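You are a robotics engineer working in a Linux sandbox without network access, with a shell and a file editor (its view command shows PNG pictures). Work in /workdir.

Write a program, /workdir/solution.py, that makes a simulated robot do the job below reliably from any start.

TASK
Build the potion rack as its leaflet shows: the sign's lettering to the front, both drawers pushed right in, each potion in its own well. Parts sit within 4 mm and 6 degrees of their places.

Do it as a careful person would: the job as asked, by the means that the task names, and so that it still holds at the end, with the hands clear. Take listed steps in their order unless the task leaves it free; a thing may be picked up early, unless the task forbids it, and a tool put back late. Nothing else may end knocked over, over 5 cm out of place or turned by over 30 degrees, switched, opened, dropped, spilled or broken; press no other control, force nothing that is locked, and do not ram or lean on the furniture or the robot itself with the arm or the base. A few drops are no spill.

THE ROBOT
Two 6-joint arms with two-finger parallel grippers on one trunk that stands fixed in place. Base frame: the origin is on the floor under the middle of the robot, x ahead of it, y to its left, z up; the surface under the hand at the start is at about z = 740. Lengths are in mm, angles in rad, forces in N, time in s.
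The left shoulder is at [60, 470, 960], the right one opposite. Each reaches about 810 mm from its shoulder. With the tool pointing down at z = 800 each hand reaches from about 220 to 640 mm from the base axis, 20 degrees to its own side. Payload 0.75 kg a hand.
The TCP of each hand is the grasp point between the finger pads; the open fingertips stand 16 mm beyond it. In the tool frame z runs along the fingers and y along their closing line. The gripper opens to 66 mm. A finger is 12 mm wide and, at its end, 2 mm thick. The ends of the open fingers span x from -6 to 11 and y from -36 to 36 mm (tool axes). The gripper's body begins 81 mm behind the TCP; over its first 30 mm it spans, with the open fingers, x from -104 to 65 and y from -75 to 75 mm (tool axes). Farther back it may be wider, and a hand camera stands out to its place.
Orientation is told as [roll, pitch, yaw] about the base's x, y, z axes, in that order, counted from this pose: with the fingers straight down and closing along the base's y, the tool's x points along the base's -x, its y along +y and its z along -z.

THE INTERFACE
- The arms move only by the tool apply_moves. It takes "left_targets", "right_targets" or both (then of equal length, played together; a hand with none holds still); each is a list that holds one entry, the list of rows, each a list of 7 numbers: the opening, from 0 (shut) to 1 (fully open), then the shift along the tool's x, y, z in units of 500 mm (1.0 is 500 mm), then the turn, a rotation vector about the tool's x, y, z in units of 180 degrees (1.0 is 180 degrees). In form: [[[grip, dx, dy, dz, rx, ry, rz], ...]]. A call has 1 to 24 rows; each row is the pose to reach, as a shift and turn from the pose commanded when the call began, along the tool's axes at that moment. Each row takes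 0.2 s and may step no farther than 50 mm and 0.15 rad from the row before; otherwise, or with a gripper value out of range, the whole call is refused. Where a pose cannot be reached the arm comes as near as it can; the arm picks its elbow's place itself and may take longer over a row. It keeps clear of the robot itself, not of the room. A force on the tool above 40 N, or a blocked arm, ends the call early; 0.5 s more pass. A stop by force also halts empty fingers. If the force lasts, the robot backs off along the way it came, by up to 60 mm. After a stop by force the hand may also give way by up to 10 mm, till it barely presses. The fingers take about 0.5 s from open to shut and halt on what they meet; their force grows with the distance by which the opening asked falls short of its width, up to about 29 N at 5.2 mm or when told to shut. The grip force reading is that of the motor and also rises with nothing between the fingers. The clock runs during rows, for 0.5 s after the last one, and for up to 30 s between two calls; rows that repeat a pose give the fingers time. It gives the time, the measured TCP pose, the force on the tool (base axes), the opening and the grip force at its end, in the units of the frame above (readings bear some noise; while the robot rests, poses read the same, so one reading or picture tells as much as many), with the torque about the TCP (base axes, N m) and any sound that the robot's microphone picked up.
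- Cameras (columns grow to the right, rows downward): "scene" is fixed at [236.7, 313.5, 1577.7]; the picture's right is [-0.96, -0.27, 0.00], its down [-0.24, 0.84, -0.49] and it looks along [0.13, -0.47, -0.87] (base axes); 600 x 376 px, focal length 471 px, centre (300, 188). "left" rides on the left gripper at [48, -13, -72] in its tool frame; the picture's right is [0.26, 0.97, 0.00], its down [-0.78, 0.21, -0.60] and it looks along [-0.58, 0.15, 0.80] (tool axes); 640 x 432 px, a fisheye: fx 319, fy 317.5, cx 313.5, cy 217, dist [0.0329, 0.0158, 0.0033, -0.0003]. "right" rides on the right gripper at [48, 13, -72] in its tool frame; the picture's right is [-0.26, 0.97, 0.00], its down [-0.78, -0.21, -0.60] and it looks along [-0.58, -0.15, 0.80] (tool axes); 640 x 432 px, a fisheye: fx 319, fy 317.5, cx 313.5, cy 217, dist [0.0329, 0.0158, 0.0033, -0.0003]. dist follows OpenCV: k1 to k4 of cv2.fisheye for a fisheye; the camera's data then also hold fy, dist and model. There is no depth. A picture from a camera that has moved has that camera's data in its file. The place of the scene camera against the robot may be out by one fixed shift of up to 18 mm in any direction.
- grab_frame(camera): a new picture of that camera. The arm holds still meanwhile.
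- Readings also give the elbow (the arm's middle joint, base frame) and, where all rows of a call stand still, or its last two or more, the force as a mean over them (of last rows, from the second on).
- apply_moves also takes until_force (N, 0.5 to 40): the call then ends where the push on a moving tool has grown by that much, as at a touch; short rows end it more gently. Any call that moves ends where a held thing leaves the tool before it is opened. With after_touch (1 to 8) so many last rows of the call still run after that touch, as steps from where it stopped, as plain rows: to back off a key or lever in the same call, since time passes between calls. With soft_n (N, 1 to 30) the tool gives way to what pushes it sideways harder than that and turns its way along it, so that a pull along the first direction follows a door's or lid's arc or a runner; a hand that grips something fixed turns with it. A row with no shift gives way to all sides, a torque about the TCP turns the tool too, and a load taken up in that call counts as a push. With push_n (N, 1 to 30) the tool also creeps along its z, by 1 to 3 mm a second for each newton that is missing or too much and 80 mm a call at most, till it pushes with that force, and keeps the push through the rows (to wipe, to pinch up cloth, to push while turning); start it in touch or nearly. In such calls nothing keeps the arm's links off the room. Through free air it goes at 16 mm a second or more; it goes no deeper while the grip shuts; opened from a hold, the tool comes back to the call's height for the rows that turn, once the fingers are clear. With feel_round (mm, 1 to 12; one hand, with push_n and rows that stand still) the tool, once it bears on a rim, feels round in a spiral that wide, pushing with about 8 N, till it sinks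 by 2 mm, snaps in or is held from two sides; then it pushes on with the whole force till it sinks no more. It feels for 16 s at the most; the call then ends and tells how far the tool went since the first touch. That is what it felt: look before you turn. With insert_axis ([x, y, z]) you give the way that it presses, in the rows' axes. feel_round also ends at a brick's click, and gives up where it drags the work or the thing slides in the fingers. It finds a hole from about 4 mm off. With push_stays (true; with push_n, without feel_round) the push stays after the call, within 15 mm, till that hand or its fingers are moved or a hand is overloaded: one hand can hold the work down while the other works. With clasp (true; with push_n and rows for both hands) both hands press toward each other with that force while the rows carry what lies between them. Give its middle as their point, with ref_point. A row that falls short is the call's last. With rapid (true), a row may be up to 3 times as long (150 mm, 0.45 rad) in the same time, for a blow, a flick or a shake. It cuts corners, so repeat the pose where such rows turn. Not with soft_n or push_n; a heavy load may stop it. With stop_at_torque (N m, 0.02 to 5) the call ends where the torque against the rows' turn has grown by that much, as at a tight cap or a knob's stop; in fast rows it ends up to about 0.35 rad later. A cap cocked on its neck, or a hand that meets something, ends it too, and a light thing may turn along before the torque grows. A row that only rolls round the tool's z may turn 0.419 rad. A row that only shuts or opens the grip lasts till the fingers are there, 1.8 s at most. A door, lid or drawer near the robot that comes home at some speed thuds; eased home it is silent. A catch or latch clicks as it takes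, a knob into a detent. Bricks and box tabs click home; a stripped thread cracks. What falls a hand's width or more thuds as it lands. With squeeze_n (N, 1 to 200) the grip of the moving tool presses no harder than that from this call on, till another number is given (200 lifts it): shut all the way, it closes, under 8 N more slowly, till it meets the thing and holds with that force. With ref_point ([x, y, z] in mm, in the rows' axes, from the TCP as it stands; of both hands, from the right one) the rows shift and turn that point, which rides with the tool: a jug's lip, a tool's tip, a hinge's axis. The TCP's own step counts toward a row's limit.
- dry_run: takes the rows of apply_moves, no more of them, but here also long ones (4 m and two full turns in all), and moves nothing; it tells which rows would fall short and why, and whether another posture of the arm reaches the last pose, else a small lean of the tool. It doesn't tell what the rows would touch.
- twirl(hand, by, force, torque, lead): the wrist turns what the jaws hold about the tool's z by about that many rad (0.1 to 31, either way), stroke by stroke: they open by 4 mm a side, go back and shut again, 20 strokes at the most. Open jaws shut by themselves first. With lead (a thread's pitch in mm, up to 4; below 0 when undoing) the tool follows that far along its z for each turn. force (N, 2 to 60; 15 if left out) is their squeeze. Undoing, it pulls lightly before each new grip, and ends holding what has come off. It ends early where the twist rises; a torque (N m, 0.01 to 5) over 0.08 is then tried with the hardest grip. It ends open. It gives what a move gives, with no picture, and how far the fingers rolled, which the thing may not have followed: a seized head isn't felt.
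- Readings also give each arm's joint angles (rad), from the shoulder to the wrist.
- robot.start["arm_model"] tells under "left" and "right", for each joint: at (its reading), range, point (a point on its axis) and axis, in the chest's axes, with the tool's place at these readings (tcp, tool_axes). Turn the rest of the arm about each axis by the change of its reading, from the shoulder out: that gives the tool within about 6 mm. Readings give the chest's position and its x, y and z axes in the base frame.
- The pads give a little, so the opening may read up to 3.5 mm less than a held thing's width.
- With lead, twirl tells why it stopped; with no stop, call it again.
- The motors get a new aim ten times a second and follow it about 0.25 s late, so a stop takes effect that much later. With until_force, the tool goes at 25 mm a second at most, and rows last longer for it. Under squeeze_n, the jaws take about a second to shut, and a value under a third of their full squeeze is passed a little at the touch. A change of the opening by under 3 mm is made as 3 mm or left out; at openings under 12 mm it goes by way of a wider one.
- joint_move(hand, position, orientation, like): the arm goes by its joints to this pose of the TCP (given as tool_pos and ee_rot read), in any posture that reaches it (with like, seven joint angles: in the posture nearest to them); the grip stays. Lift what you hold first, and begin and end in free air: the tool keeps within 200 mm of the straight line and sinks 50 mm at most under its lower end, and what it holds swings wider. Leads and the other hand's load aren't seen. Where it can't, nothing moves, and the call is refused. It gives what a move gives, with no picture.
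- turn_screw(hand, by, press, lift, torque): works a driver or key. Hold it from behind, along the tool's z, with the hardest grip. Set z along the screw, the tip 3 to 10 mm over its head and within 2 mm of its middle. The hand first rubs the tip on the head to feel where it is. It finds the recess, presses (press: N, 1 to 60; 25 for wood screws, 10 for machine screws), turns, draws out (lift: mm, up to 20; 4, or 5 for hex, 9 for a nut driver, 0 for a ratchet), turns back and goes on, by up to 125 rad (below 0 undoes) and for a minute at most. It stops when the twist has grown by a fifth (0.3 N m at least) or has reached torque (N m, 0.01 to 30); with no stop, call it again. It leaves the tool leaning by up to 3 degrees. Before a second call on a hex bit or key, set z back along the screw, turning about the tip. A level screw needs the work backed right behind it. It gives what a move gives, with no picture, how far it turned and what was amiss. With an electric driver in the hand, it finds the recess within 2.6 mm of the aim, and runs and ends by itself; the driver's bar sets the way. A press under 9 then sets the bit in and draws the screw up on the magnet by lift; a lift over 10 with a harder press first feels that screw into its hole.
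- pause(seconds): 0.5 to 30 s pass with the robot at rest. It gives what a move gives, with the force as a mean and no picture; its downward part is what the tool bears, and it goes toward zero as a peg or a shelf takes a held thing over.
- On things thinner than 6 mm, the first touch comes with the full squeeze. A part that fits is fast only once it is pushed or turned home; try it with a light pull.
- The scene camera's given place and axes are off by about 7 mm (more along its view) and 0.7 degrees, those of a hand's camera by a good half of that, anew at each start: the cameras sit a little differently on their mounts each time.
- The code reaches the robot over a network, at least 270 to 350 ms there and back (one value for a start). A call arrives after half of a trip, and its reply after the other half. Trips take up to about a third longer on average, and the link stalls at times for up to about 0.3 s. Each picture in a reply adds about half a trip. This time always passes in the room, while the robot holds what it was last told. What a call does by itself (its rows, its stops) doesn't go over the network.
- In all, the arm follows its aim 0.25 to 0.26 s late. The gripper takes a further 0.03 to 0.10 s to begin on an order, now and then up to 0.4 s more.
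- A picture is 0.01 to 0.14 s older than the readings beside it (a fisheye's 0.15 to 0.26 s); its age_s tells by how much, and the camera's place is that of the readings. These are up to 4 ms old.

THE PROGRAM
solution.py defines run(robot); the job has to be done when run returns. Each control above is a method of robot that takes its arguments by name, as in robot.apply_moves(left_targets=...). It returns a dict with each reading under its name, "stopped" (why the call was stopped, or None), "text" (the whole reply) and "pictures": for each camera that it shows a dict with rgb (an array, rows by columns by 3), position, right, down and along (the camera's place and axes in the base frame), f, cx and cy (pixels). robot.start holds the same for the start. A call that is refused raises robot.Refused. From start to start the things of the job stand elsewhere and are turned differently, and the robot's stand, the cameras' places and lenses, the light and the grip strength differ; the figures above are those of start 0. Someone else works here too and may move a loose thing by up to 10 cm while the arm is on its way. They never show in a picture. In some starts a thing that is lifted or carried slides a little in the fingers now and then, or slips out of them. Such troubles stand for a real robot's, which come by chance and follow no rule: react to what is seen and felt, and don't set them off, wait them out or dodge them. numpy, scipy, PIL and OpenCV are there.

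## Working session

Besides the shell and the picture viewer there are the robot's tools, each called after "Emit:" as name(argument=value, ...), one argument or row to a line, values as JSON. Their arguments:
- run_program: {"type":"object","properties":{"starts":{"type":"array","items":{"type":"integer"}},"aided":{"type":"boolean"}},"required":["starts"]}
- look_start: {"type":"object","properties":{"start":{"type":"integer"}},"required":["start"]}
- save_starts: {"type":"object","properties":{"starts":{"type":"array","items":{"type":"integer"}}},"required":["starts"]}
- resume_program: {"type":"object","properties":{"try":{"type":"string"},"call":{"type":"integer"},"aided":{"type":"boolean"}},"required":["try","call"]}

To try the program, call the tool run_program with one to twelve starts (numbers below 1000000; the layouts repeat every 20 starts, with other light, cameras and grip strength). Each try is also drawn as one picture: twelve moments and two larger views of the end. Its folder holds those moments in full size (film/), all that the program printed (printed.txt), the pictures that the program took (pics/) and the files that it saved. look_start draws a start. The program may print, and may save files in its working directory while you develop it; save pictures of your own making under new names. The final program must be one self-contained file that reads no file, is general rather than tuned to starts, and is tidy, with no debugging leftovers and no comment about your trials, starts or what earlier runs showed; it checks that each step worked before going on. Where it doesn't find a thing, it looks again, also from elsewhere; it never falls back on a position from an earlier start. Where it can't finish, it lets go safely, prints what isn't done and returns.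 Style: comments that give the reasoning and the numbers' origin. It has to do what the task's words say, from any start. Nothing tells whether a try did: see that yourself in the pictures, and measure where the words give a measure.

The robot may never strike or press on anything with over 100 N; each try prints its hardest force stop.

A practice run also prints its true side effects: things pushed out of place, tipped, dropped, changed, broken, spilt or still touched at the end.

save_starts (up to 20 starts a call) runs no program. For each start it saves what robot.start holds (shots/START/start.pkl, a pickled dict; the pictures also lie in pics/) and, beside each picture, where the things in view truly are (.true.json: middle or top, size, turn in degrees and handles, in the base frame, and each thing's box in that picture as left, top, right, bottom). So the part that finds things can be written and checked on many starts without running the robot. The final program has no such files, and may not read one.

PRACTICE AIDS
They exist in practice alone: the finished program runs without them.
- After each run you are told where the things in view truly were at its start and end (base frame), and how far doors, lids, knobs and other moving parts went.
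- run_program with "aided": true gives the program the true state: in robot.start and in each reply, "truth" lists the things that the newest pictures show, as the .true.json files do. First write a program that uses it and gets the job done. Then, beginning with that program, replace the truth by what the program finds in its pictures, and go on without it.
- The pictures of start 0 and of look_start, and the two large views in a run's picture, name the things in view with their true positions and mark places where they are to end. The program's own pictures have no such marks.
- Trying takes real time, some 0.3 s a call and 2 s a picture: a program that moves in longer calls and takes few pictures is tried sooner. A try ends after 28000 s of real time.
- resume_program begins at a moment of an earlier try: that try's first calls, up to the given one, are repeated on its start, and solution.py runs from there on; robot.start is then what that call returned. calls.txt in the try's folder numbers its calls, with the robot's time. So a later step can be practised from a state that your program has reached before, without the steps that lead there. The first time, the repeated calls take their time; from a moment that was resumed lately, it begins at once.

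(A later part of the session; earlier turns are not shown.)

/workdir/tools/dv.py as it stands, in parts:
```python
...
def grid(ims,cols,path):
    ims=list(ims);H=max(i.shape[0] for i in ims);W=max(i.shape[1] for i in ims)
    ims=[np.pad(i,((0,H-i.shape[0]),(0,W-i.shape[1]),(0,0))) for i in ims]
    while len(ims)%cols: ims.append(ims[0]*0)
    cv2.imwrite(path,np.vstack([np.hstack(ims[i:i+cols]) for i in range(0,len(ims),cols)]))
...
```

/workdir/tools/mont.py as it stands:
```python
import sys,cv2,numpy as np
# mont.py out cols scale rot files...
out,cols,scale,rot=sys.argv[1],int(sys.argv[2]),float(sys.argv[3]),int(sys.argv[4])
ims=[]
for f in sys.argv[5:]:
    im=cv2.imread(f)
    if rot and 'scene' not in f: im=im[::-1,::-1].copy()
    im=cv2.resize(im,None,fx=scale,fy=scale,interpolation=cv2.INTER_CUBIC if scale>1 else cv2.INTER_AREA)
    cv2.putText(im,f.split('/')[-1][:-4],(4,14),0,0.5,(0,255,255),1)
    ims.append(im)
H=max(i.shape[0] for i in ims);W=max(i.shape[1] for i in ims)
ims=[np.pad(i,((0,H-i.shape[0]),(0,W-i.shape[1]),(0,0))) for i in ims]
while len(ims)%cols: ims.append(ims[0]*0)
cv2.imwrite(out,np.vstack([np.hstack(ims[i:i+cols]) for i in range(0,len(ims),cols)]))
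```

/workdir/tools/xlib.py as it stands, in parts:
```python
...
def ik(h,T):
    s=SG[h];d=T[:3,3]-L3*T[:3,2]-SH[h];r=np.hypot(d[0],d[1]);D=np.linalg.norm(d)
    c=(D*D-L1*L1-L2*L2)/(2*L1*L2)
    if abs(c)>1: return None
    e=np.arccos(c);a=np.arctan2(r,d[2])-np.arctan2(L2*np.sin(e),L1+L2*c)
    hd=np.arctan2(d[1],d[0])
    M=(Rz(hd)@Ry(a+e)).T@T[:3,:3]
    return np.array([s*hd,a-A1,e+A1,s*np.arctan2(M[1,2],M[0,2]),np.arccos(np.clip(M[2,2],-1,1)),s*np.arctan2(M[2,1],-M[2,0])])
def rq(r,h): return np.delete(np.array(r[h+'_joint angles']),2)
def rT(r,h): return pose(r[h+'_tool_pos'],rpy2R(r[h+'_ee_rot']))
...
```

```bash
cd /workdir && cat tools/xlib.py tools/dv.py tools/vx.py tools/truth.py tools/ba.py py; cat shots/0/pics/000_scene.true.json | head -c 2500; ./py tools/truth.py
```

```text
import numpy as np, time, pickle
from scipy.spatial.transform import Rotation as Rot
R0=np.diag([-1.,1,-1])
def rpy2R(r): return Rot.from_euler('xyz',r).as_matrix()@R0
def R2rpy(R): return Rot.from_matrix(R@R0).as_euler('xyz')
def pose(p=(0,0,0),R=np.eye(3)):
    T=np.eye(4);T[:3,:3]=R;T[:3,3]=p;return T
def inv(T): return pose(-T[:3,:3].T@T[:3,3],T[:3,:3].T)
def rv(v): return Rot.from_rotvec(v).as_matrix()
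def lg(R): return Rot.from_matrix(R).as_rotvec()
def Rz(a): return rv([0,0,a])
def Ry(a): return rv([0,a,0])
def Rx(a): return rv([a,0,0])
SG={'left':-1,'right':1}
SH={'left':np.array([60,470,960.]),'right':np.array([60,-470,960.])}
L1=np.hypot(300,60);A1=np.arctan2(60,300);L2=300.;L3=199.8
LIM=np.array([[-3.054,3.054],[-1.815,1.2217],[0.035,3.1067],[-3.054,3.054],[-1.8326,2.199],[-3.054,3.054]])
def fk(h,q):
    s=SG[h]
    A=Rz(s*q[0]); B=A@Ry(q[1]+q[2])
    W=SH[h]+A@Ry(q[1]+A1)@[0,0,L1]+B@[0,0,L2]
    R=B@Rz(s*q[3])@Ry(q[4])@Rz(s*q[5])
    return pose(W+R[:,2]*L3,R)
def ik(h,T):
    s=SG[h];d=T[:3,3]-L3*T[:3,2]-SH[h];r=np.hypot(d[0],d[1]);D=np.linalg.norm(d)
    c=(D*D-L1*L1-L2*L2)/(2*L1*L2)
    if abs(c)>1: return None
    e=np.arccos(c);a=np.arctan2(r,d[2])-np.arctan2(L2*np.sin(e),L1+L2*c)
    hd=np.arctan2(d[1],d[0])
    M=(Rz(hd)@Ry(a+e)).T@T[:3,:3]
    return np.array([s*hd,a-A1,e+A1,s*np.arctan2(M[1,2],M[0,2]),np.arccos(np.clip(M[2,2],-1,1)),s*np.arctan2(M[2,1],-M[2,0])])
def rq(r,h): return np.delete(np.array(r[h+'_joint angles']),2)
def rT(r,h): return pose(r[h+'_tool_pos'],rpy2R(r[h+'_ee_rot']))
def camT(p):
    M=np.c_[p['right'],p['down'],p['along']];u,_,v=np.linalg.svd(M);return pose(p['position'],u@v)
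def show(r,h):
    print(h,'t',r['time_s'],r[h+'_tool_pos'],r[h+'_ee_rot'],'F',r[h+'_wrist_force'],'w',r[h+'_width'],r['stopped'])
def camtool(h):
    s=SG[h];M=np.array([[-s*0.256,0.9667,-0.001],[-0.7757,-s*0.2058,-0.5966],[-0.5768,-s*0.153,0.8024]]).T
    u,_,v=np.linalg.svd(M);return pose([48.5,s*12.9,-72.1],u@v)
LOG=[]
class X:
    def __init__(s,robot):
        s.r=robot;s.last=robot.start;s.cmd={h:rT(robot.start,h) for h in SG};s.g={'left':1.,'right':1.};s.pics=[]
    def jm(s,h,T):
        q=ik(h,T)
        if q is None: print('no ik',T[:3,3]);return False
        try: r=s.r.joint_move(hand=h,position=T[:3,3].tolist(),orientation=R2rpy(T[:3,:3]).tolist(),like=np.insert(q,2,0).tolist())
        except s.r.Refused as e: print('refused',T[:3,3],q,e);return False
        s.cmd[h]=T;s.note(r,h);return True
    def note(s,r,h):
        s.last=r;LOG.append(dict(h=h,cmd=s.cmd[h],r={k:v for k,v in r.items() if k not in('pictures','text','truth')}))
        if r['stopped']: print('STOP',r['stopped'])
    def rows(s,h,Ts,g=None,**kw):
        if g is not None: s.g[h]=g
        rows=[]
        for T in Ts:
            D=inv(s.cmd[h])@T;rows.append([s.g[h],*(D[:3,3]/500),*(lg(D[:3,:3])/np.pi)])
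        r=s.r.apply_moves(**{h+'_targets':[[list(map(float,x)) for x in rows]]},**kw)
        s.cmd[h]=Ts[-1];s.note(r,h);return r
    def lin(s,h,T,g=None,step=30,hold=0,**kw):
        A=s.cmd[h];w=lg(A[:3,:3].T@T[:3,:3]);d=T[:3,3]-A[:3,3]
        n=int(max(np.linalg.norm(d)/step,np.linalg.norm(w)/0.12))+1
        Ts=[pose(A[:3,3]+d*k/n,A[:3,:3]@rv(w*k/n)) for k in range(1,n+1)]+[T]*hold
        for i in range(0,len(Ts),24): r=s.rows(h,Ts[i:i+24],g,**kw)
        return r
    def pic(s,h,tag=''):
        r=s.r.grab_frame(camera=h);p=r['pictures'][h]
        s.pics.append(dict(h=h,tag=tag,p=p,cmd=dict(s.cmd),truth=r.get('truth'),r={k:v for k,v in s.last.items() if k not in('pictures','text','truth')}))
    def save(s): pickle.dump(dict(pics=s.pics,log=LOG,truth=s.r.start.get('truth')),open('data.pkl','wb'))
def P(x,y,z,r=0,p=0,w=0): return pose([x,y,z],Rz(np.radians(w))@Ry(np.radians(p))@Rx(np.radians(r))@R0)
import sys; sys.path.insert(0,'/workdir/src')
from c_vision import *
import pickle,json,time
np.set_printoptions(precision=2,suppress=True,linewidth=170)
def draw(view,edges=None,scale=1.5,flip=True):
    im=cv2.resize(np.clip(view.rgb[...,::-1],0,255).astype('u1'),None,fx=scale,fy=scale,interpolation=cv2.INTER_CUBIC)
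    if edges is not None and len(edges.owner):
        off=edges.offsets();pl,w,_=edges.match(off,0.8)
        for p,ww in zip(edges.pixels+off[:,None]*edges.across,w):
            cv2.circle(im,tuple(((p+.5)*scale*16-8).astype(int)),16,(255,255,0) if ww>0.45 else (255,0,255),-1,cv2.LINE_AA,4)
    return im[::-1,::-1].copy() if flip and view.bend is not None else im
def grid(ims,cols,path):
    ims=list(ims);H=max(i.shape[0] for i in ims);W=max(i.shape[1] for i in ims)
    ims=[np.pad(i,((0,H-i.shape[0]),(0,W-i.shape[1]),(0,0))) for i in ims]
    while len(ims)%cols: ims.append(ims[0]*0)
    cv2.imwrite(path,np.vstack([np.hstack(ims[i:i+cols]) for i in range(0,len(ims),cols)]))
def camT(p): return pose(p['position'],squared_up(np.c_[p['right'],p['down'],p['along']]))
def mount(s):
    return pose([48.5,s*12.9,-72.1],squared_up(np.array([[-s*0.256,0.9667,-0.001],[-0.7757,-s*0.2058,-0.5966],[-0.5768,-s*0.153,0.8024]]).T))
SG={'left':-1,'right':1}
MAKE={'stepped side':side_solids,'drawer divider':divider_solids,'bottle tread':tread_solids,'herb drawer':drawer_solids,'potions sign':sign_solids,'potion rack plinth':plinth_solids}
for c in ('red','green','blue','yellow'): MAKE[c+' potion']=(lambda n:(lambda **k:potion_solids(n,**k)))(c+' potion')
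def truthpose(t): return shift(t['centre'][0],t['centre'][1],t['foot_top_z'][0])@turn(EZ,t['yaw']+90)
import sys; sys.path.insert(0,'/workdir/tools')
from xlib import *
import cv2
def proj(p,X):
    r=np.hypot(X[...,0],X[...,1])+1e-9;t=np.arctan2(r,X[...,2]);k=p['dist'];t2=t*t
    d=t*(1+t2*(k[0]+t2*(k[1]+t2*(k[2]+t2*k[3]))))/r
    return np.stack([p['f']*d*X[...,0]+p['cx'],p['fy']*d*X[...,1]+p['cy']],-1)
def ortho(p,C,o,u,v,w,h,s=4):
    a,b=np.meshgrid(np.arange(-w*s//2,w*s//2)/s,np.arange(-h*s//2,h*s//2)/s)
    X=np.array(o)+a[...,None]*np.array(u)+b[...,None]*np.array(v)
    uv=proj(p,(X-C[:3,3])@C[:3,:3]).astype('f4')
    im=cv2.remap(p['rgb'][...,::-1].copy(),uv,None,cv2.INTER_CUBIC)
    for k in range(-200,200,10):
        x=int((k+w/2)*s);y=int((k+h/2)*s)
        for j in range(-200,200,10): cv2.circle(im,(x,int((j+h/2)*s)),1,(255,255,0),-1)
        if k%20==0: cv2.putText(im,str(k),(x-8,12),0,.4,(0,0,255));cv2.putText(im,str(k),(0,y+4),0,.4,(0,0,255))
    return im
import json,glob,pickle
for s in range(20):
    th={}
    for c in ['scene','left','right']:
        for t in json.load(open(f'shots/{s}/pics/000_{c}.true.json'))['things']:
            th[(t['name'],tuple(t['centre']))]=t
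    print('---',s)
    print('; '.join(f"{k[0].replace('potion rack ','')} {int(k[1][0])},{int(k[1][1])},{int(t['foot_top_z'][0])} y{int(t['yaw'])}" for k,t in sorted(th.items())))
from dv import *
import inspect
class Par:
    """a parametric shape shared by bodies"""
    def __init__(s,name,fn,free=None,spacing=3.0,**fixed):
        s.name,s.fn,s.fixed,s.spacing=name,fn,fixed,spacing
        s.v={k:p.default for k,p in inspect.signature(fn).parameters.items() if isinstance(p.default,float) and k not in fixed}
        s.v0=dict(s.v);s.bodies=[];s.build()
    def solids(s,v):
        r=s.fn(**v,**s.fixed);return r if isinstance(r,tuple) else (r,[])
    def build(s):
        s.shape=Shape(*s.solids(s.v),spacing=s.spacing)
        for b in s.bodies:b.shape=s.shape
    def body(s,*a,**k):
        b=Body(s.name,a[0],s.shape,*a[1:],**k);s.bodies.append(b);b.par=s;return b
    def dpoints(s,k):
        v=dict(s.v);v[k]+=0.01;a,b=s.solids(v);C=np.vstack([np.vstack(x[:2]) for x in a+b]);e=s.shape.edges
        P=C[e[:,0].astype(int)]*(1-e[:,2:3])+C[e[:,1].astype(int)]*e[:,2:3]
        return (P-s.shape.points)*100
def ba(fits,pars,blurs=(3,2,1.5,1,0.8,0.7),sig=3.0,verbose=True):
    keys=list(dict.fromkeys((p.name,k) for p in pars for k in p.v));n=len(keys)
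    for blur in blurs:
        dP={(id(p),k):p.dpoints(k) for p in pars for k in p.v}
        cur=np.array([next(p for p in pars if p.name==a).v[k]-next(p for p in pars if p.name==a).v0[k] for a,k in keys])
        H=np.eye(n)/sig**2;g=-cur/sig**2;back=[];rs=[]
        for f in fits:
            f._look(reach=9);m=6*len(f.unknowns)
            A=np.zeros((m+n,m+n));b=np.zeros(m+n);A[:m,:m]=f.prior_weight;b[:m]=-f.prior_weight@f._departure()
            for e in f.edges:
                off=e.offsets();pl,w,_=e.match(off,blur);J=e.jacobian(f.unknowns);P=e.points();G=np.zeros((len(P),n))
                grad=((e.view.pixels(P+0.01*np.eye(3)[:,None])-e.view.pixels(P))*e.across).sum(2).T*100
                for i in np.unique(e.owner):
                    body=e.bodies[i];mine=e.owner==i
                    if getattr(body,'par',None) in pars:
                        for k in body.par.v:
                            G[mine,keys.index((body.par.name,k))]=((dP[id(body.par),k][e.index[mine]]@body.pose[:3,:3].T)*grad[mine]).sum(1)
                J=np.c_[J,G];A+=(J.T*w)@J;b+=(J.T*w)@(pl-off);rs.append((pl-off)[w>0.4])
            Ai=np.linalg.inv(A[:m,:m]);H+=A[m:,m:]-A[m:,:m]@Ai@A[:m,m:];g+=b[m:]-A[m:,:m]@Ai@b[:m];back.append((Ai,A[:m,m:],b[:m]))
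        d=np.linalg.solve(H,g)
        for f,(Ai,B,b) in zip(fits,back): f._move(Ai@(b-B@d))
        for p in pars:
            for k in p.v:p.v[k]+=d[keys.index((p.name,k))]
            p.build()
    sd=np.sqrt(np.diag(np.linalg.inv(H)));rs=np.concatenate(rs);print('rms',rs.std(),len(rs))
    for name in dict.fromkeys(p.name for p in pars):
        p=next(p for p in pars if p.name==name);print(name,', '.join(f"{k}={v:.2f}({sd[keys.index((name,k))]:.2f})" for k,v in p.v.items()))
    for f in fits: f._look(reach=5)
PARS={n:Par(n if 'potion' not in n.split()[-1] else 'potion',fn) for n,fn in MAKE.items()}
PARS['board']=Par('board',board_solids)
FING={s:Shape(*finger_solids(side=s),spacing=1.5) for s in (-1,1)}
def scene_from_truth(things):
    out=[]
    for t in things:
        if t['name'] in MAKE:
            T=truthpose(t);n=t['name']
            if n in('stepped side','drawer divider'): d=spread([.7,.5,.1],[1,.3,.5])
            elif n=='potions sign': d=spread([.5,.7,.1],[.2,1,.5])
            elif n=='potion rack plinth': d=None;out.append(PARS['board'].body(T.copy(),None,spread([.3,.3,0],[0,0,.1])))
            else: d=spread([.5,.5,0],[0,0,.5])
            out.append(PARS[n].body(T,None,d))
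    return out
def handview(p,h,width=66,mnt=None):
    hand=Body('hand',camT(p)@inv(mount(SG[h])))
    cam=Body('cam',mount(SG[h]),None,hand,spread(2.5,.3))
    fs=[Body('f',shift(y=width/2*s),FING[s],hand) for s in (-1,1)]
    v=View(p,cam)
    if mnt is None: Fit([v],fs,fs).run()
    else: cam.local=mnt
    cam.doubt=None;hand.doubt=spread(7,3)
    return hand,cam,fs,v
def alltruth(st):
    th={}
    for c in ['scene','left','right']:
        for t in json.load(open(f'/workdir/shots/{st}/pics/000_{c}.true.json'))['things']: th[(t['name'],tuple(t['centre']))]=t
    return list(th.values())
#!/bin/bash
PYTHONPATH=$PYTHONPATH:/workdir/tools:/workdir OMP_NUM_THREADS=1 OPENBLAS_NUM_THREADS=1 exec python3 "$@"
{"time_s": 0.0, "things": [{"name": "stepped side", "centre": [518.0, 126.0, 831.0], "size": [8.0, 112.0, 164.0], "yaw": 0.0, "tilt": 0, "foot_top_z": [749.0, 913.0], "box": [135, 248, 191, 316]}, {"name": "bottle tread", "centre": [378.0, 95.0, 756.0], "size": [166.0, 42.0, 14.0], "yaw": -90.0, "tilt": 0, "foot_top_z": [749.0, 763.0], "box": [231, 260, 273, 341]}, {"name": "herb drawer", "centre": [422.0, -301.0, 766.0], "size": [57.0, 85.0, 34.0], "yaw": -80.0, "tilt": 0, "foot_top_z": [749.0, 783.0], "box": [274, 92, 315, 125]}, {"name": "stepped side", "centre": [458.0, 114.0, 831.0], "size": [8.0, 112.0, 164.0], "yaw": -180.0, "tilt": 0, "foot_top_z": [749.0, 913.0], "box": [193, 224, 222, 319]}, {"name": "bottle tread", "centre": [277.0, 18.0, 756.0], "size": [166.0, 42.0, 14.0], "yaw": -89.0, "tilt": 0, "foot_top_z": [749.0, 763.0], "box": [326, 224, 346, 273]}, {"name": "herb drawer", "centre": [422.0, -398.0, 766.0], "size": [57.0, 85.0, 34.0], "yaw": -105.0, "tilt": 0, "foot_top_z": [749.0, 783.0], "box": [284, 56, 316, 93]}, {"name": "drawer divider", "centre":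 [488.0, 18.0, 773.0], "size": [8.0, 70.0, 49.0], "yaw": -90.0, "tilt": 0, "foot_top_z": [749.0, 798.0], "box": [192, 220, 227, 240]}, {"name": "potions sign", "centre": [521.0, -352.0, 769.0], "size": [176.0, 6.0, 40.0], "yaw": -90.0, "tilt": 0, "foot_top_z": [749.0, 789.0], "box": [244, 50, 271, 115]}, {"name": "red potion", "centre": [328.0, -377.0, 774.0], "size": [22.0, 22.0, 50.0], "yaw": -90.0, "tilt": 0, "foot_top_z": [749.0, 799.0], "box": [342, 87, 351, 99]}, {"name": "yellow potion", "centre": [320.0, -258.0, 774.0], "size": [22.0, 22.0, 50.0], "yaw": 61.0, "tilt": 0, "foot_top_z": [749.0, 799.0], "box": [331, 123, 342, 143]}, {"name": "blue potion", "centre": [299.0, -449.0, 774.0], "size": [22.0, 22.0, 50.0], "yaw": -69.0, "tilt": 0, "foot_top_z": [749.0, 799.0], "box": [359, 57, 371, 78]}, {"name": "green potion", "centre": [289.0, -310.0, 774.0], "size": [22.0, 22.0, 50.0], "yaw": -13.0, "tilt": 0, "foot_top_z": [749.0, 799.0], "box": [351, 107, 362, 127]}, {"name": "potion rack plinth", "centre": [428.0, -130.0, 764.0], "size": [190.0, 160.0, 30.0], "yaw": -90.0, "tilt": 0, "foot_top_z": [749.0, 779.0], "box": [221, 127, 320, 189]}, {"name": "potion rack board", "centre": [403.0, -130.0, 750.0], "size": [660.0, 300.0, 21.0], "yaw": -90.0, "tilt": 0, "foot_top_z": [740.0, 761.0], "box": [144, 50, 385, 371]}]}--- 0
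blue potion 299,-449,749 y-69; bottle tread 277,18,749 y-89; bottle tread 378,95,749 y-90; drawer divider 488,18,749 y-90; green potion 289,-310,749 y-13; herb drawer 422,-398,749 y-105; herb drawer 422,-301,749 y-80; board 403,-130,740 y-90; plinth 428,-130,749 y-90; potions sign 521,-352,749 y-90; red potion 328,-377,749 y-90; stepped side 458,114,749 y-180; stepped side 518,126,749 y0; yellow potion 320,-258,749 y61
--- 1
blue potion 340,-399,749 y-157; bottle tread 342,14,749 y81; bottle tread 428,145,749 y-90; drawer divider 538,68,749 y-90; green potion 356,-261,749 y135; herb drawer 461,-358,749 y-31; herb drawer 472,-251,749 y-80; board 453,-80,740 y-90; plinth 478,-80,749 y-90; potions sign 571,-302,749 y-90; red potion 378,-327,749 y-90; stepped side 508,164,749 y-180; stepped side 568,176,749 y0; yellow potion 378,-215,749 y-90
--- 2
blue potion 340,-444,749 y-166; bottle tread 351,36,749 y93; bottle tread 428,95,749 y-90; drawer divider 538,18,749 y-90; green potion 353,-321,749 y-90; herb drawer 472,-398,749 y-105; herb drawer 472,-301,749 y-80; board 453,-130,740 y-90; plinth 478,-130,749 y-90; potions sign 571,-352,749 y-90; red potion 378,-377,749 y-90; stepped side 508,114,749 y-180; stepped side 568,126,749 y0; yellow potion 378,-265,749 y-90
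--- 3
blue potion 365,-299,749 y29; bottle tread 305,161,749 y-84; bottle tread 443,280,749 y-75; drawer divider 538,168,749 y-90; green potion 353,-171,749 y-90; herb drawer 472,-248,749 y-105; herb drawer 472,-151,749 y-80; board 453,20,740 y-90; plinth 478,20,749 y-90; potions sign 571,-202,749 y-90; red potion 378,-227,749 y-90; stepped side 508,264,749 y-180; stepped side 568,276,749 y0; yellow potion 378,-115,749 y-90
--- 4
blue potion 353,-233,749 y-90; bottle tread 327,231,749 y-112; bottle tread 428,295,749 y-90; green potion 334,-124,749 y-76; herb drawer 472,-198,749 y-105; herb drawer 472,-101,749 y-80; board 453,70,740 y-90; leaflet 734,-14,740 y-90; plinth 478,70,749 y-90; potions sign 571,-152,749 y-90; red potion 378,-177,749 y-90; stepped side 508,314,749 y-180; stepped side 568,326,749 y0; yellow potion 371,-81,749 y-24
--- 5
blue potion 353,-283,749 y-90; bottle tread 324,213,749 y-71; bottle tread 450,245,749 y-94; drawer divider 538,168,749 y-90; green potion 353,-171,749 y-90; herb drawer 472,-248,749 y-105; herb drawer 472,-151,749 y-80; board 453,20,740 y-90; plinth 478,20,749 y-90; potions sign 571,-202,749 y-90; red potion 378,-227,749 y-90; stepped side 508,264,749 y-180; stepped side 568,276,749 y0; yellow potion 378,-115,749 y-90
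--- 6
blue potion 418,-268,749 y-179; bottle tread 397,217,749 y98; bottle tread 478,245,749 y-90; drawer divider 588,168,749 y-90; green potion 403,-171,749 y-90; herb drawer 522,-248,749 y-105; herb drawer 522,-151,749 y-80; board 503,20,740 y-90; plinth 528,20,749 y-90; potions sign 621,-202,749 y-90; red potion 428,-227,749 y-90; stepped side 558,264,749 y-180; stepped side 618,276,749 y0; yellow potion 411,-115,749 y18
--- 7
blue potion 303,-283,749 y-90; bottle tread 300,245,749 y-90; bottle tread 378,245,749 y-90; drawer divider 488,168,749 y-90; green potion 303,-171,749 y-90; herb drawer 422,-248,749 y-105; herb drawer 422,-151,749 y-80; board 403,20,740 y-90; leaflet 687,-77,740 y-84; plinth 428,20,749 y-90; potions sign 521,-202,749 y-90; red potion 328,-227,749 y-90; stepped side 458,264,749 y-180; stepped side 518,276,749 y0; yellow potion 328,-115,749 y-90
--- 8
blue potion 353,-433,749 y-90; bottle tread 317,101,749 y-98; bottle tread 428,95,749 y-90; drawer divider 538,18,749 y-90; green potion 353,-321,749 y-90; herb drawer 472,-398,749 y-105; herb drawer 472,-301,749 y-80; board 453,-130,740 y-90; leaflet 781,-122,740 y-89; plinth 478,-130,749 y-90; potions sign 571,-352,749 y-90; red potion 378,-377,749 y-90; stepped side 508,114,749 y-180; stepped side 568,126,749 y0; yellow potion 397,-289,749 y88
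--- 9
blue potion 353,-233,749 y-90; bottle tread 324,251,749 y79; bottle tread 422,339,749 y101; drawer divider 538,218,749 y-90; green potion 353,-121,749 y-90; herb drawer 468,-84,749 y97; herb drawer 472,-198,749 y-105; board 453,70,740 y-90; leaflet 728,136,740 y-87; plinth 478,70,749 y-90; potions sign 571,-152,749 y-90; red potion 378,-177,749 y-90; stepped side 508,314,749 y-180; stepped side 568,326,749 y0; yellow potion 392,-80,749 y-134
--- 10
blue potion 367,-390,749 y-157; bottle tread 318,74,749 y88; bottle tread 432,170,749 y83; drawer divider 538,68,749 y-90; green potion 353,-271,749 y-90; herb drawer 472,-348,749 y-105; herb drawer 472,-251,749 y-80; board 453,-80,740 y-90; plinth 478,-80,749 y-90; potions sign 571,-302,749 y-90; red potion 391,-321,749 y156; stepped side 508,164,749 y-180; stepped side 568,176,749 y0; yellow potion 378,-215,749 y-90
--- 11
blue potion 303,-333,749 y-90; bottle tread 300,195,749 y-90; bottle tread 376,207,749 y81; drawer divider 488,118,749 y-90; green potion 317,-210,749 y57; herb drawer 422,-298,749 y-105; herb drawer 422,-201,749 y-80; board 403,-30,740 y-90; leaflet 700,52,740 y-90; plinth 428,-30,749 y-90; potions sign 521,-252,749 y-90; red potion 330,-289,749 y-102; stepped side 458,214,749 y-180; stepped side 518,226,749 y0; yellow potion 328,-165,749 y-90
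--- 12
blue potion 303,-383,749 y-90; bottle tread 302,164,749 y76; bottle tread 396,115,749 y-104; drawer divider 488,68,749 y-90; green potion 303,-271,749 y-90; herb drawer 422,-348,749 y-105; herb drawer 422,-251,749 y-80; board 403,-80,740 y-90; leaflet 717,28,740 y-98; plinth 428,-80,749 y-90; potions sign 521,-302,749 y-90; red potion 328,-327,749 y-90; stepped side 458,164,749 y-180; stepped side 518,176,749 y0; yellow potion 328,-215,749 y-90
--- 13
blue potion 285,-247,749 y-62; bottle tread 311,315,749 y-93; bottle tread 378,295,749 y-90; drawer divider 488,218,749 y-90; green potion 303,-121,749 y-90; herb drawer 422,-198,749 y-105; herb drawer 422,-101,749 y-80; board 403,70,740 y-90; plinth 428,70,749 y-90; potions sign 521,-152,749 y-90; red potion 328,-177,749 y-90; stepped side 458,314,749 y-180; stepped side 518,326,749 y0; yellow potion 328,-65,749 y-90
--- 14
blue potion 372,-403,749 y-118; bottle tread 315,65,749 y-104; bottle tread 428,145,749 y-90; drawer divider 538,68,749 y-90; green potion 355,-260,749 y77; herb drawer 472,-348,749 y-105; herb drawer 472,-251,749 y-80; board 453,-80,740 y-90; plinth 478,-80,749 y-90; potions sign 571,-302,749 y-90; red potion 396,-316,749 y97; stepped side 508,164,749 y-180; stepped side 568,176,749 y0; yellow potion 395,-209,749 y-94
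--- 15
blue potion 303,-383,749 y-90; bottle tread 300,145,749 y-90; bottle tread 378,145,749 y-90; drawer divider 488,68,749 y-90; green potion 283,-268,749 y-62; herb drawer 422,-348,749 y-105; herb drawer 422,-251,749 y-80; board 403,-80,740 y-90; leaflet 704,29,740 y-91; plinth 428,-80,749 y-90; potions sign 521,-302,749 y-90; red potion 328,-327,749 y-90; stepped side 458,164,749 y-180; stepped side 518,176,749 y0; yellow potion 328,-215,749 y-90
--- 16
blue potion 303,-333,749 y-90; bottle tread 300,195,749 y-90; bottle tread 387,238,749 y71; drawer divider 488,118,749 y-90; green potion 292,-218,749 y24; herb drawer 414,-299,749 y-160; herb drawer 422,-201,749 y-80; board 403,-30,740 y-90; leaflet 704,-139,740 y-92; plinth 428,-30,749 y-90; potions sign 521,-252,749 y-90; red potion 326,-295,749 y-94; stepped side 458,214,749 y-180; stepped side 518,226,749 y0; yellow potion 332,-152,749 y13
--- 17
blue potion 307,-348,749 y12; bottle tread 300,195,749 y-90; bottle tread 378,195,749 y-90; drawer divider 488,118,749 y-90; green potion 303,-221,749 y-90; herb drawer 410,-319,749 y37; herb drawer 422,-201,749 y-80; board 403,-30,740 y-90; leaflet 723,13,740 y-84; plinth 428,-30,749 y-90; potions sign 521,-252,749 y-90; red potion 328,-277,749 y-90; stepped side 458,214,749 y-180; stepped side 518,226,749 y0; yellow potion 328,-165,749 y-90
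--- 18
blue potion 377,-440,749 y86; bottle tread 343,-93,749 y88; bottle tread 428,95,749 y-90; drawer divider 538,18,749 y-90; green potion 363,-317,749 y-157; herb drawer 472,-398,749 y-105; herb drawer 472,-301,749 y-80; board 453,-130,740 y-90; plinth 478,-130,749 y-90; potions sign 571,-352,749 y-90; red potion 378,-377,749 y-90; stepped side 508,114,749 y-180; stepped side 568,126,749 y0; yellow potion 378,-265,749 y-90
--- 19
blue potion 368,-380,749 y83; bottle tread 321,-152,749 y79; bottle tread 405,188,749 y-44; drawer divider 538,68,749 y-90; green potion 353,-271,749 y-90; herb drawer 472,-348,749 y-105; herb drawer 472,-251,749 y-80; board 453,-80,740 y-90; plinth 478,-80,749 y-90; potions sign 571,-302,749 y-90; red potion 378,-327,749 y-90; stepped side 508,164,749 y-180; stepped side 568,176,749 y0; yellow potion 397,-236,749 y5
```

View /workdir/start0/pics/000_scene.png

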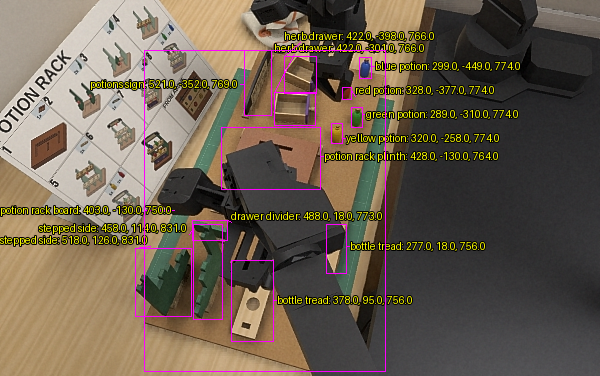

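View /workdir/start0/pics/000_left.png

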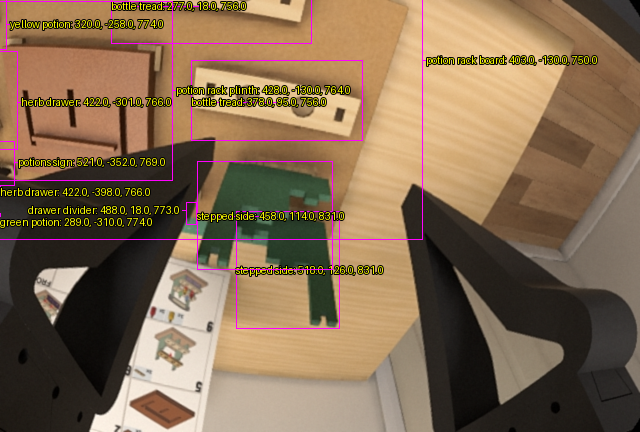

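```bash
cd /workdir && ls runs/003_start11/pics runs/004_start11/pics tmp | head -120; cat runs/006_start11/calls.txt | head -20; cat runs/006_start11/printed.txt | head -30
```

```text
runs/003_start11/pics:
000_left.json
000_left.png
000_right.json
000_right.png
000_scene.json
000_scene.png
003_right.json
003_right.png
005_right.json
005_right.png
013_right.json
013_right.png
017_right.json
017_right.png
019_right.json
019_right.png
023_left.json
023_left.png
025_left.json
025_left.png
027_left.json
027_left.png
030_left.json
030_left.png
033_scene.json
033_scene.png

runs/004_start11/pics:
000_left.json
000_left.png
000_right.json
000_right.png
000_scene.json
000_scene.png
004_left.json
004_left.png
008_left.json
008_left.png
012_left.json
012_left.png
015_left.json
015_left.png
019_left.json
019_left.png
024_left.json
024_left.png
027_left.json
027_left.png
031_left.json
031_left.png
034_left.json
034_left.png
038_left.json
038_left.png
041_left.json
041_left.png
045_left.json
045_left.png
050_left.json
050_left.png
053_left.json
053_left.png
060_right.json
060_right.png
063_right.json
063_right.png
068_right.json
068_right.png
072_right.json
072_right.png
077_right.json
077_right.png
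080_right.json
080_right.png
085_right.json
085_right.png
089_right.json
089_right.png
093_right.json
093_right.png
096_right.json
096_right.png
100_right.json
100_right.png
103_right.json
103_right.png
107_right.json
107_right.png
110_right.json
110_right.png

tmp:
a.png
b.png
c.png
d.png
m0.png
m18.png
m9.png
o.txt
o1
o2
t.py
1 1.5 s joint_move
2 3.0 s joint_move
3 4.3 s apply_moves
4 5.7 s apply_moves
5 7.0 s apply_moves
6 8.4 s apply_moves
7 9.7 s apply_moves
8 11.0 s apply_moves
9 12.3 s apply_moves
10 13.6 s apply_moves
11 15.1 s apply_moves
12 16.4 s apply_moves
13 17.7 s apply_moves
14 19.0 s apply_moves
15 20.3 s apply_moves
16 21.5 s apply_moves
17 22.8 s apply_moves
18 24.0 s apply_moves
19 25.3 s apply_moves
20 26.5 s apply_moves
```

```bash
cd /workdir && ./py tools/mont.py tmp/a.png 3 0.9 1 runs/003_start11/pics/0{03,05,13,17,19}_right.png runs/003_start11/pics/0{23,25,27,30}_left.png
```

```text
(no output)
```

View /workdir/tmp/a.png

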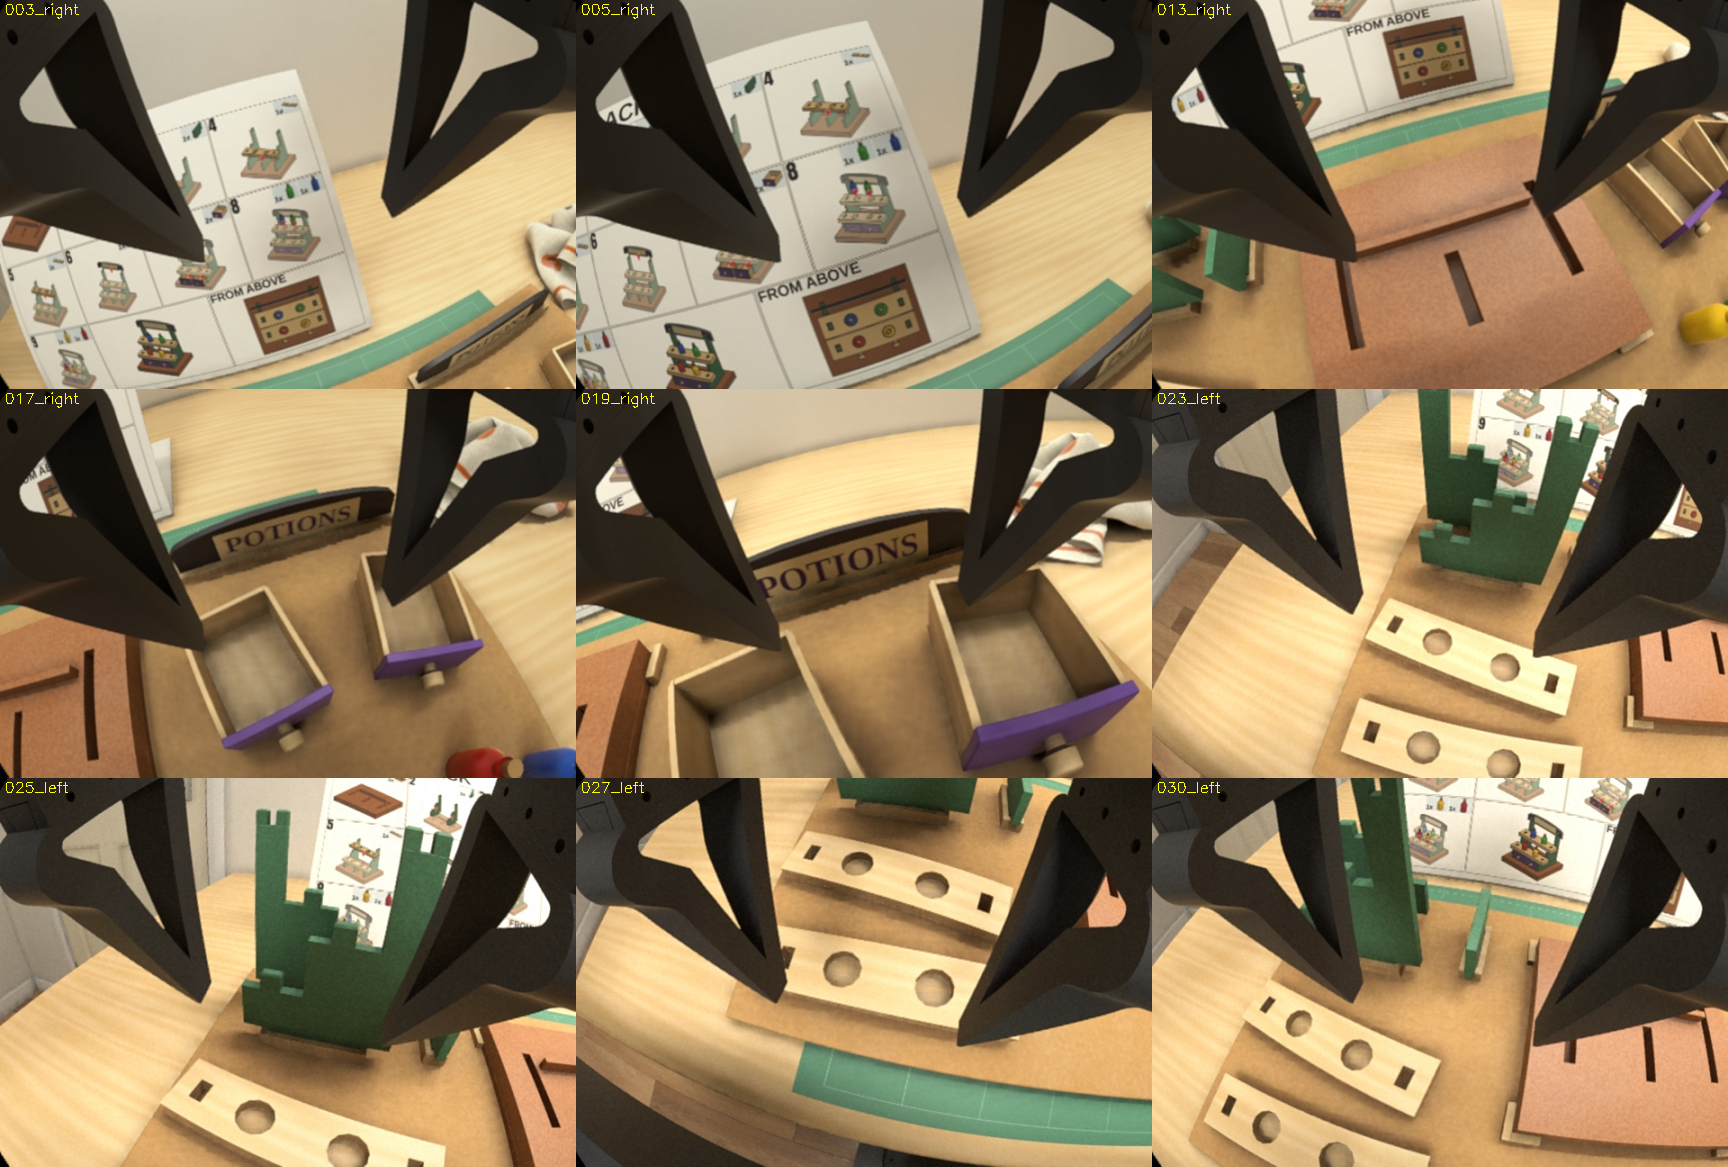

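```bash
cd /workdir && tail -n 22 solution.py; cat > tmp/t.py <<'E'
from xlib import *
import matplotlib; matplotlib.use('Agg'); import matplotlib.pyplot as plt
d=pickle.load(open('runs/006_start11/data.pkl','rb'))
L=d['log']
h=L[-1]['h']
C=np.array([ik(h,l['cmd']) for l in L if l['h']==h]);Q=np.array([rq(l['r'],h) for l in L if l['h']==h])
f,ax=plt.subplots(6,1,figsize=(16,14))
for j in range(6):
    ax[j].plot((C[1:,j]-C[1,j])*1e3,'.-');ax[j].plot((Q[1:,j]-C[1,j])*1e3,'.-');ax[j].grid()
plt.tight_layout();plt.savefig('tmp/a.png',dpi=90)
print(L[5]['r'])
E
./py tmp/t.py
```

```text
        Ts=[pose(A[:3,3]+d*k/n,A[:3,:3]@rv(w*k/n)) for k in range(1,n+1)]+[T]*hold
        for i in range(0,len(Ts),24): r=s.rows(h,Ts[i:i+24],g,**kw)
        return r
    def pic(s,h,tag=''):
        r=s.r.grab_frame(camera=h);p=r['pictures'][h]
        s.pics.append(dict(h=h,tag=tag,p=p,cmd=dict(s.cmd),truth=r.get('truth'),r={k:v for k,v in s.last.items() if k not in('pictures','text','truth')}))
    def save(s): pickle.dump(dict(pics=s.pics,log=LOG,truth=s.r.start.get('truth')),open('data.pkl','wb'))
def P(x,y,z,r=0,p=0,w=0): return pose([x,y,z],Rz(np.radians(w))@Ry(np.radians(p))@Rx(np.radians(r))@R0)
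def run(robot):
    x=X(robot)
    px,py,_=[t for t in robot.start['truth'] if t['name']=='potion rack plinth'][0]['centre']
    h='right' if py<0 else 'left'; o='left' if py<0 else 'right'
    x.jm(o,P(300,-SG[o]*330,1030))
    T=P(px-45,py,860,0,-5,0);x.jm(h,T);x.rows(h,[T]*2)
    q=ik(h,T)
    for js,a in (((0,2),(.001,.002)),((3,4,5),(.002,.002,.002)),((1,),(.004,))):
        LOG.append(js)
        for k in [1]*22+[-1]*22:
            q=q.copy();q[list(js)]+=np.array(a)*k;x.rows(h,[fk(h,q)]*2)
    LOG.append((0,1,2))
    for k in range(6): x.rows(h,[fk(h,q)]*2)
    x.save()Traceback (most recent call last):
  File "/workdir/tmp/t.py", line 2, in <module>
    import matplotlib; matplotlib.use('Agg'); import matplotlib.pyplot as plt
    ^^^^^^^^^^^^^^^^^
ModuleNotFoundError: No module named 'matplotlib'
```

```bash
cd /workdir && cat > tools/plot.py <<'E'
import numpy as np, cv2
def plot(panels,path,W=1400,H=200,titles=None):
    ims=[]
    for n,ser in enumerate(panels):
        im=np.full((H,W,3),255,'u1');ser=[np.asarray(s,float) for s in ser]
        lo=min(np.nanmin(s) for s in ser);hi=max(np.nanmax(s) for s in ser)+1e-9;N=max(len(s) for s in ser)
        st=10**np.floor(np.log10((hi-lo)/2.5));st*=5 if (hi-lo)/st>15 else 2 if (hi-lo)/st>8 else 1
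        Y=lambda v:int(H-8-(v-lo)/(hi-lo)*(H-16));Xx=lambda i:int(50+i/max(N-1,1)*(W-60))
        for v in np.arange(np.ceil(lo/st)*st,hi,st): cv2.line(im,(45,Y(v)),(W,Y(v)),(220,220,220));cv2.putText(im,f'{v:.4g}',(0,Y(v)+4),0,.4,(0,0,0))
        for i in range(0,N,10): cv2.line(im,(Xx(i),0),(Xx(i),H),(235,235,235))
        for s,c in zip(ser,[(200,0,0),(0,0,220),(0,150,0),(200,0,200),(0,160,200),(0,0,0)]):
            P=[(Xx(i),Y(v)) for i,v in enumerate(s) if np.isfinite(v)]
            cv2.polylines(im,[np.array(P)],0,c,1,cv2.LINE_AA)
            for p in P: cv2.circle(im,p,2,c,-1)
        if titles: cv2.putText(im,titles[n],(55,14),0,.5,(0,0,0))
        im[-1]=0;ims.append(im)
    cv2.imwrite(path,np.vstack(ims))
E
cat > tmp/t.py <<'E'
from xlib import *
from plot import plot
d=pickle.load(open('runs/006_start11/data.pkl','rb'))
L=[l for l in d['log'] if isinstance(l,dict)]
h=L[-1]['h']
C=np.array([ik(h,l['cmd']) for l in L if l['h']==h]);Q=np.array([rq(l['r'],h) for l in L if l['h']==h])
Q2=np.array([ik(h,rT(l['r'],h)) for l in L if l['h']==h])
plot([[(C[1:,j]-C[1,j])*1e3,(Q[1:,j]-C[1,j])*1e3,(Q2[1:,j]-C[1,j])*1e3] for j in range(6)],'tmp/a.png')
print(L[5]['r'])
E
./py tmp/t.py
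```

```text
{'stopped': None, 'time_s': 8.4, 'left_tool_pos': [300.2, 329.1, 1022.7], 'left_ee_rot': [0.012, 0.024, 0.003], 'left_wrist_force': [2.5, 0.1, 0.4], 'left_moment': [0.04, 0.07, 0.03], 'left_width': 66.0, 'left_finger_force': 0.0, 'left_joint angles': [0.529, -0.237, 0.0, 1.953, 0.003, 1.454, 0.531], 'left_elbow': [48.8, 477.0, 1266.0], 'right_tool_pos': [379.7, -31.6, 852.8], 'right_ee_rot': [-0.01, -0.079, 0.003], 'right_wrist_force': [0.5, 1.1, 1.5], 'right_moment': [-0.03, -0.03, 0.01], 'right_width': 66.0, 'right_finger_force': 0.1, 'right_joint angles': [0.967, 0.75, 0.0, 1.115, -0.073, 1.241, 0.984], 'right_elbow': [200.9, -266.1, 1139.1], "right joints allow a turn about the tool's z of": [1.92, -4.014], 'chest position': [0.2, 0.2, 960.0], 'chest axes': [[1.0, 0.0, 0.0], [0.0, 1.0, 0.0], [0.0, 0.0, 1.0]]}
```

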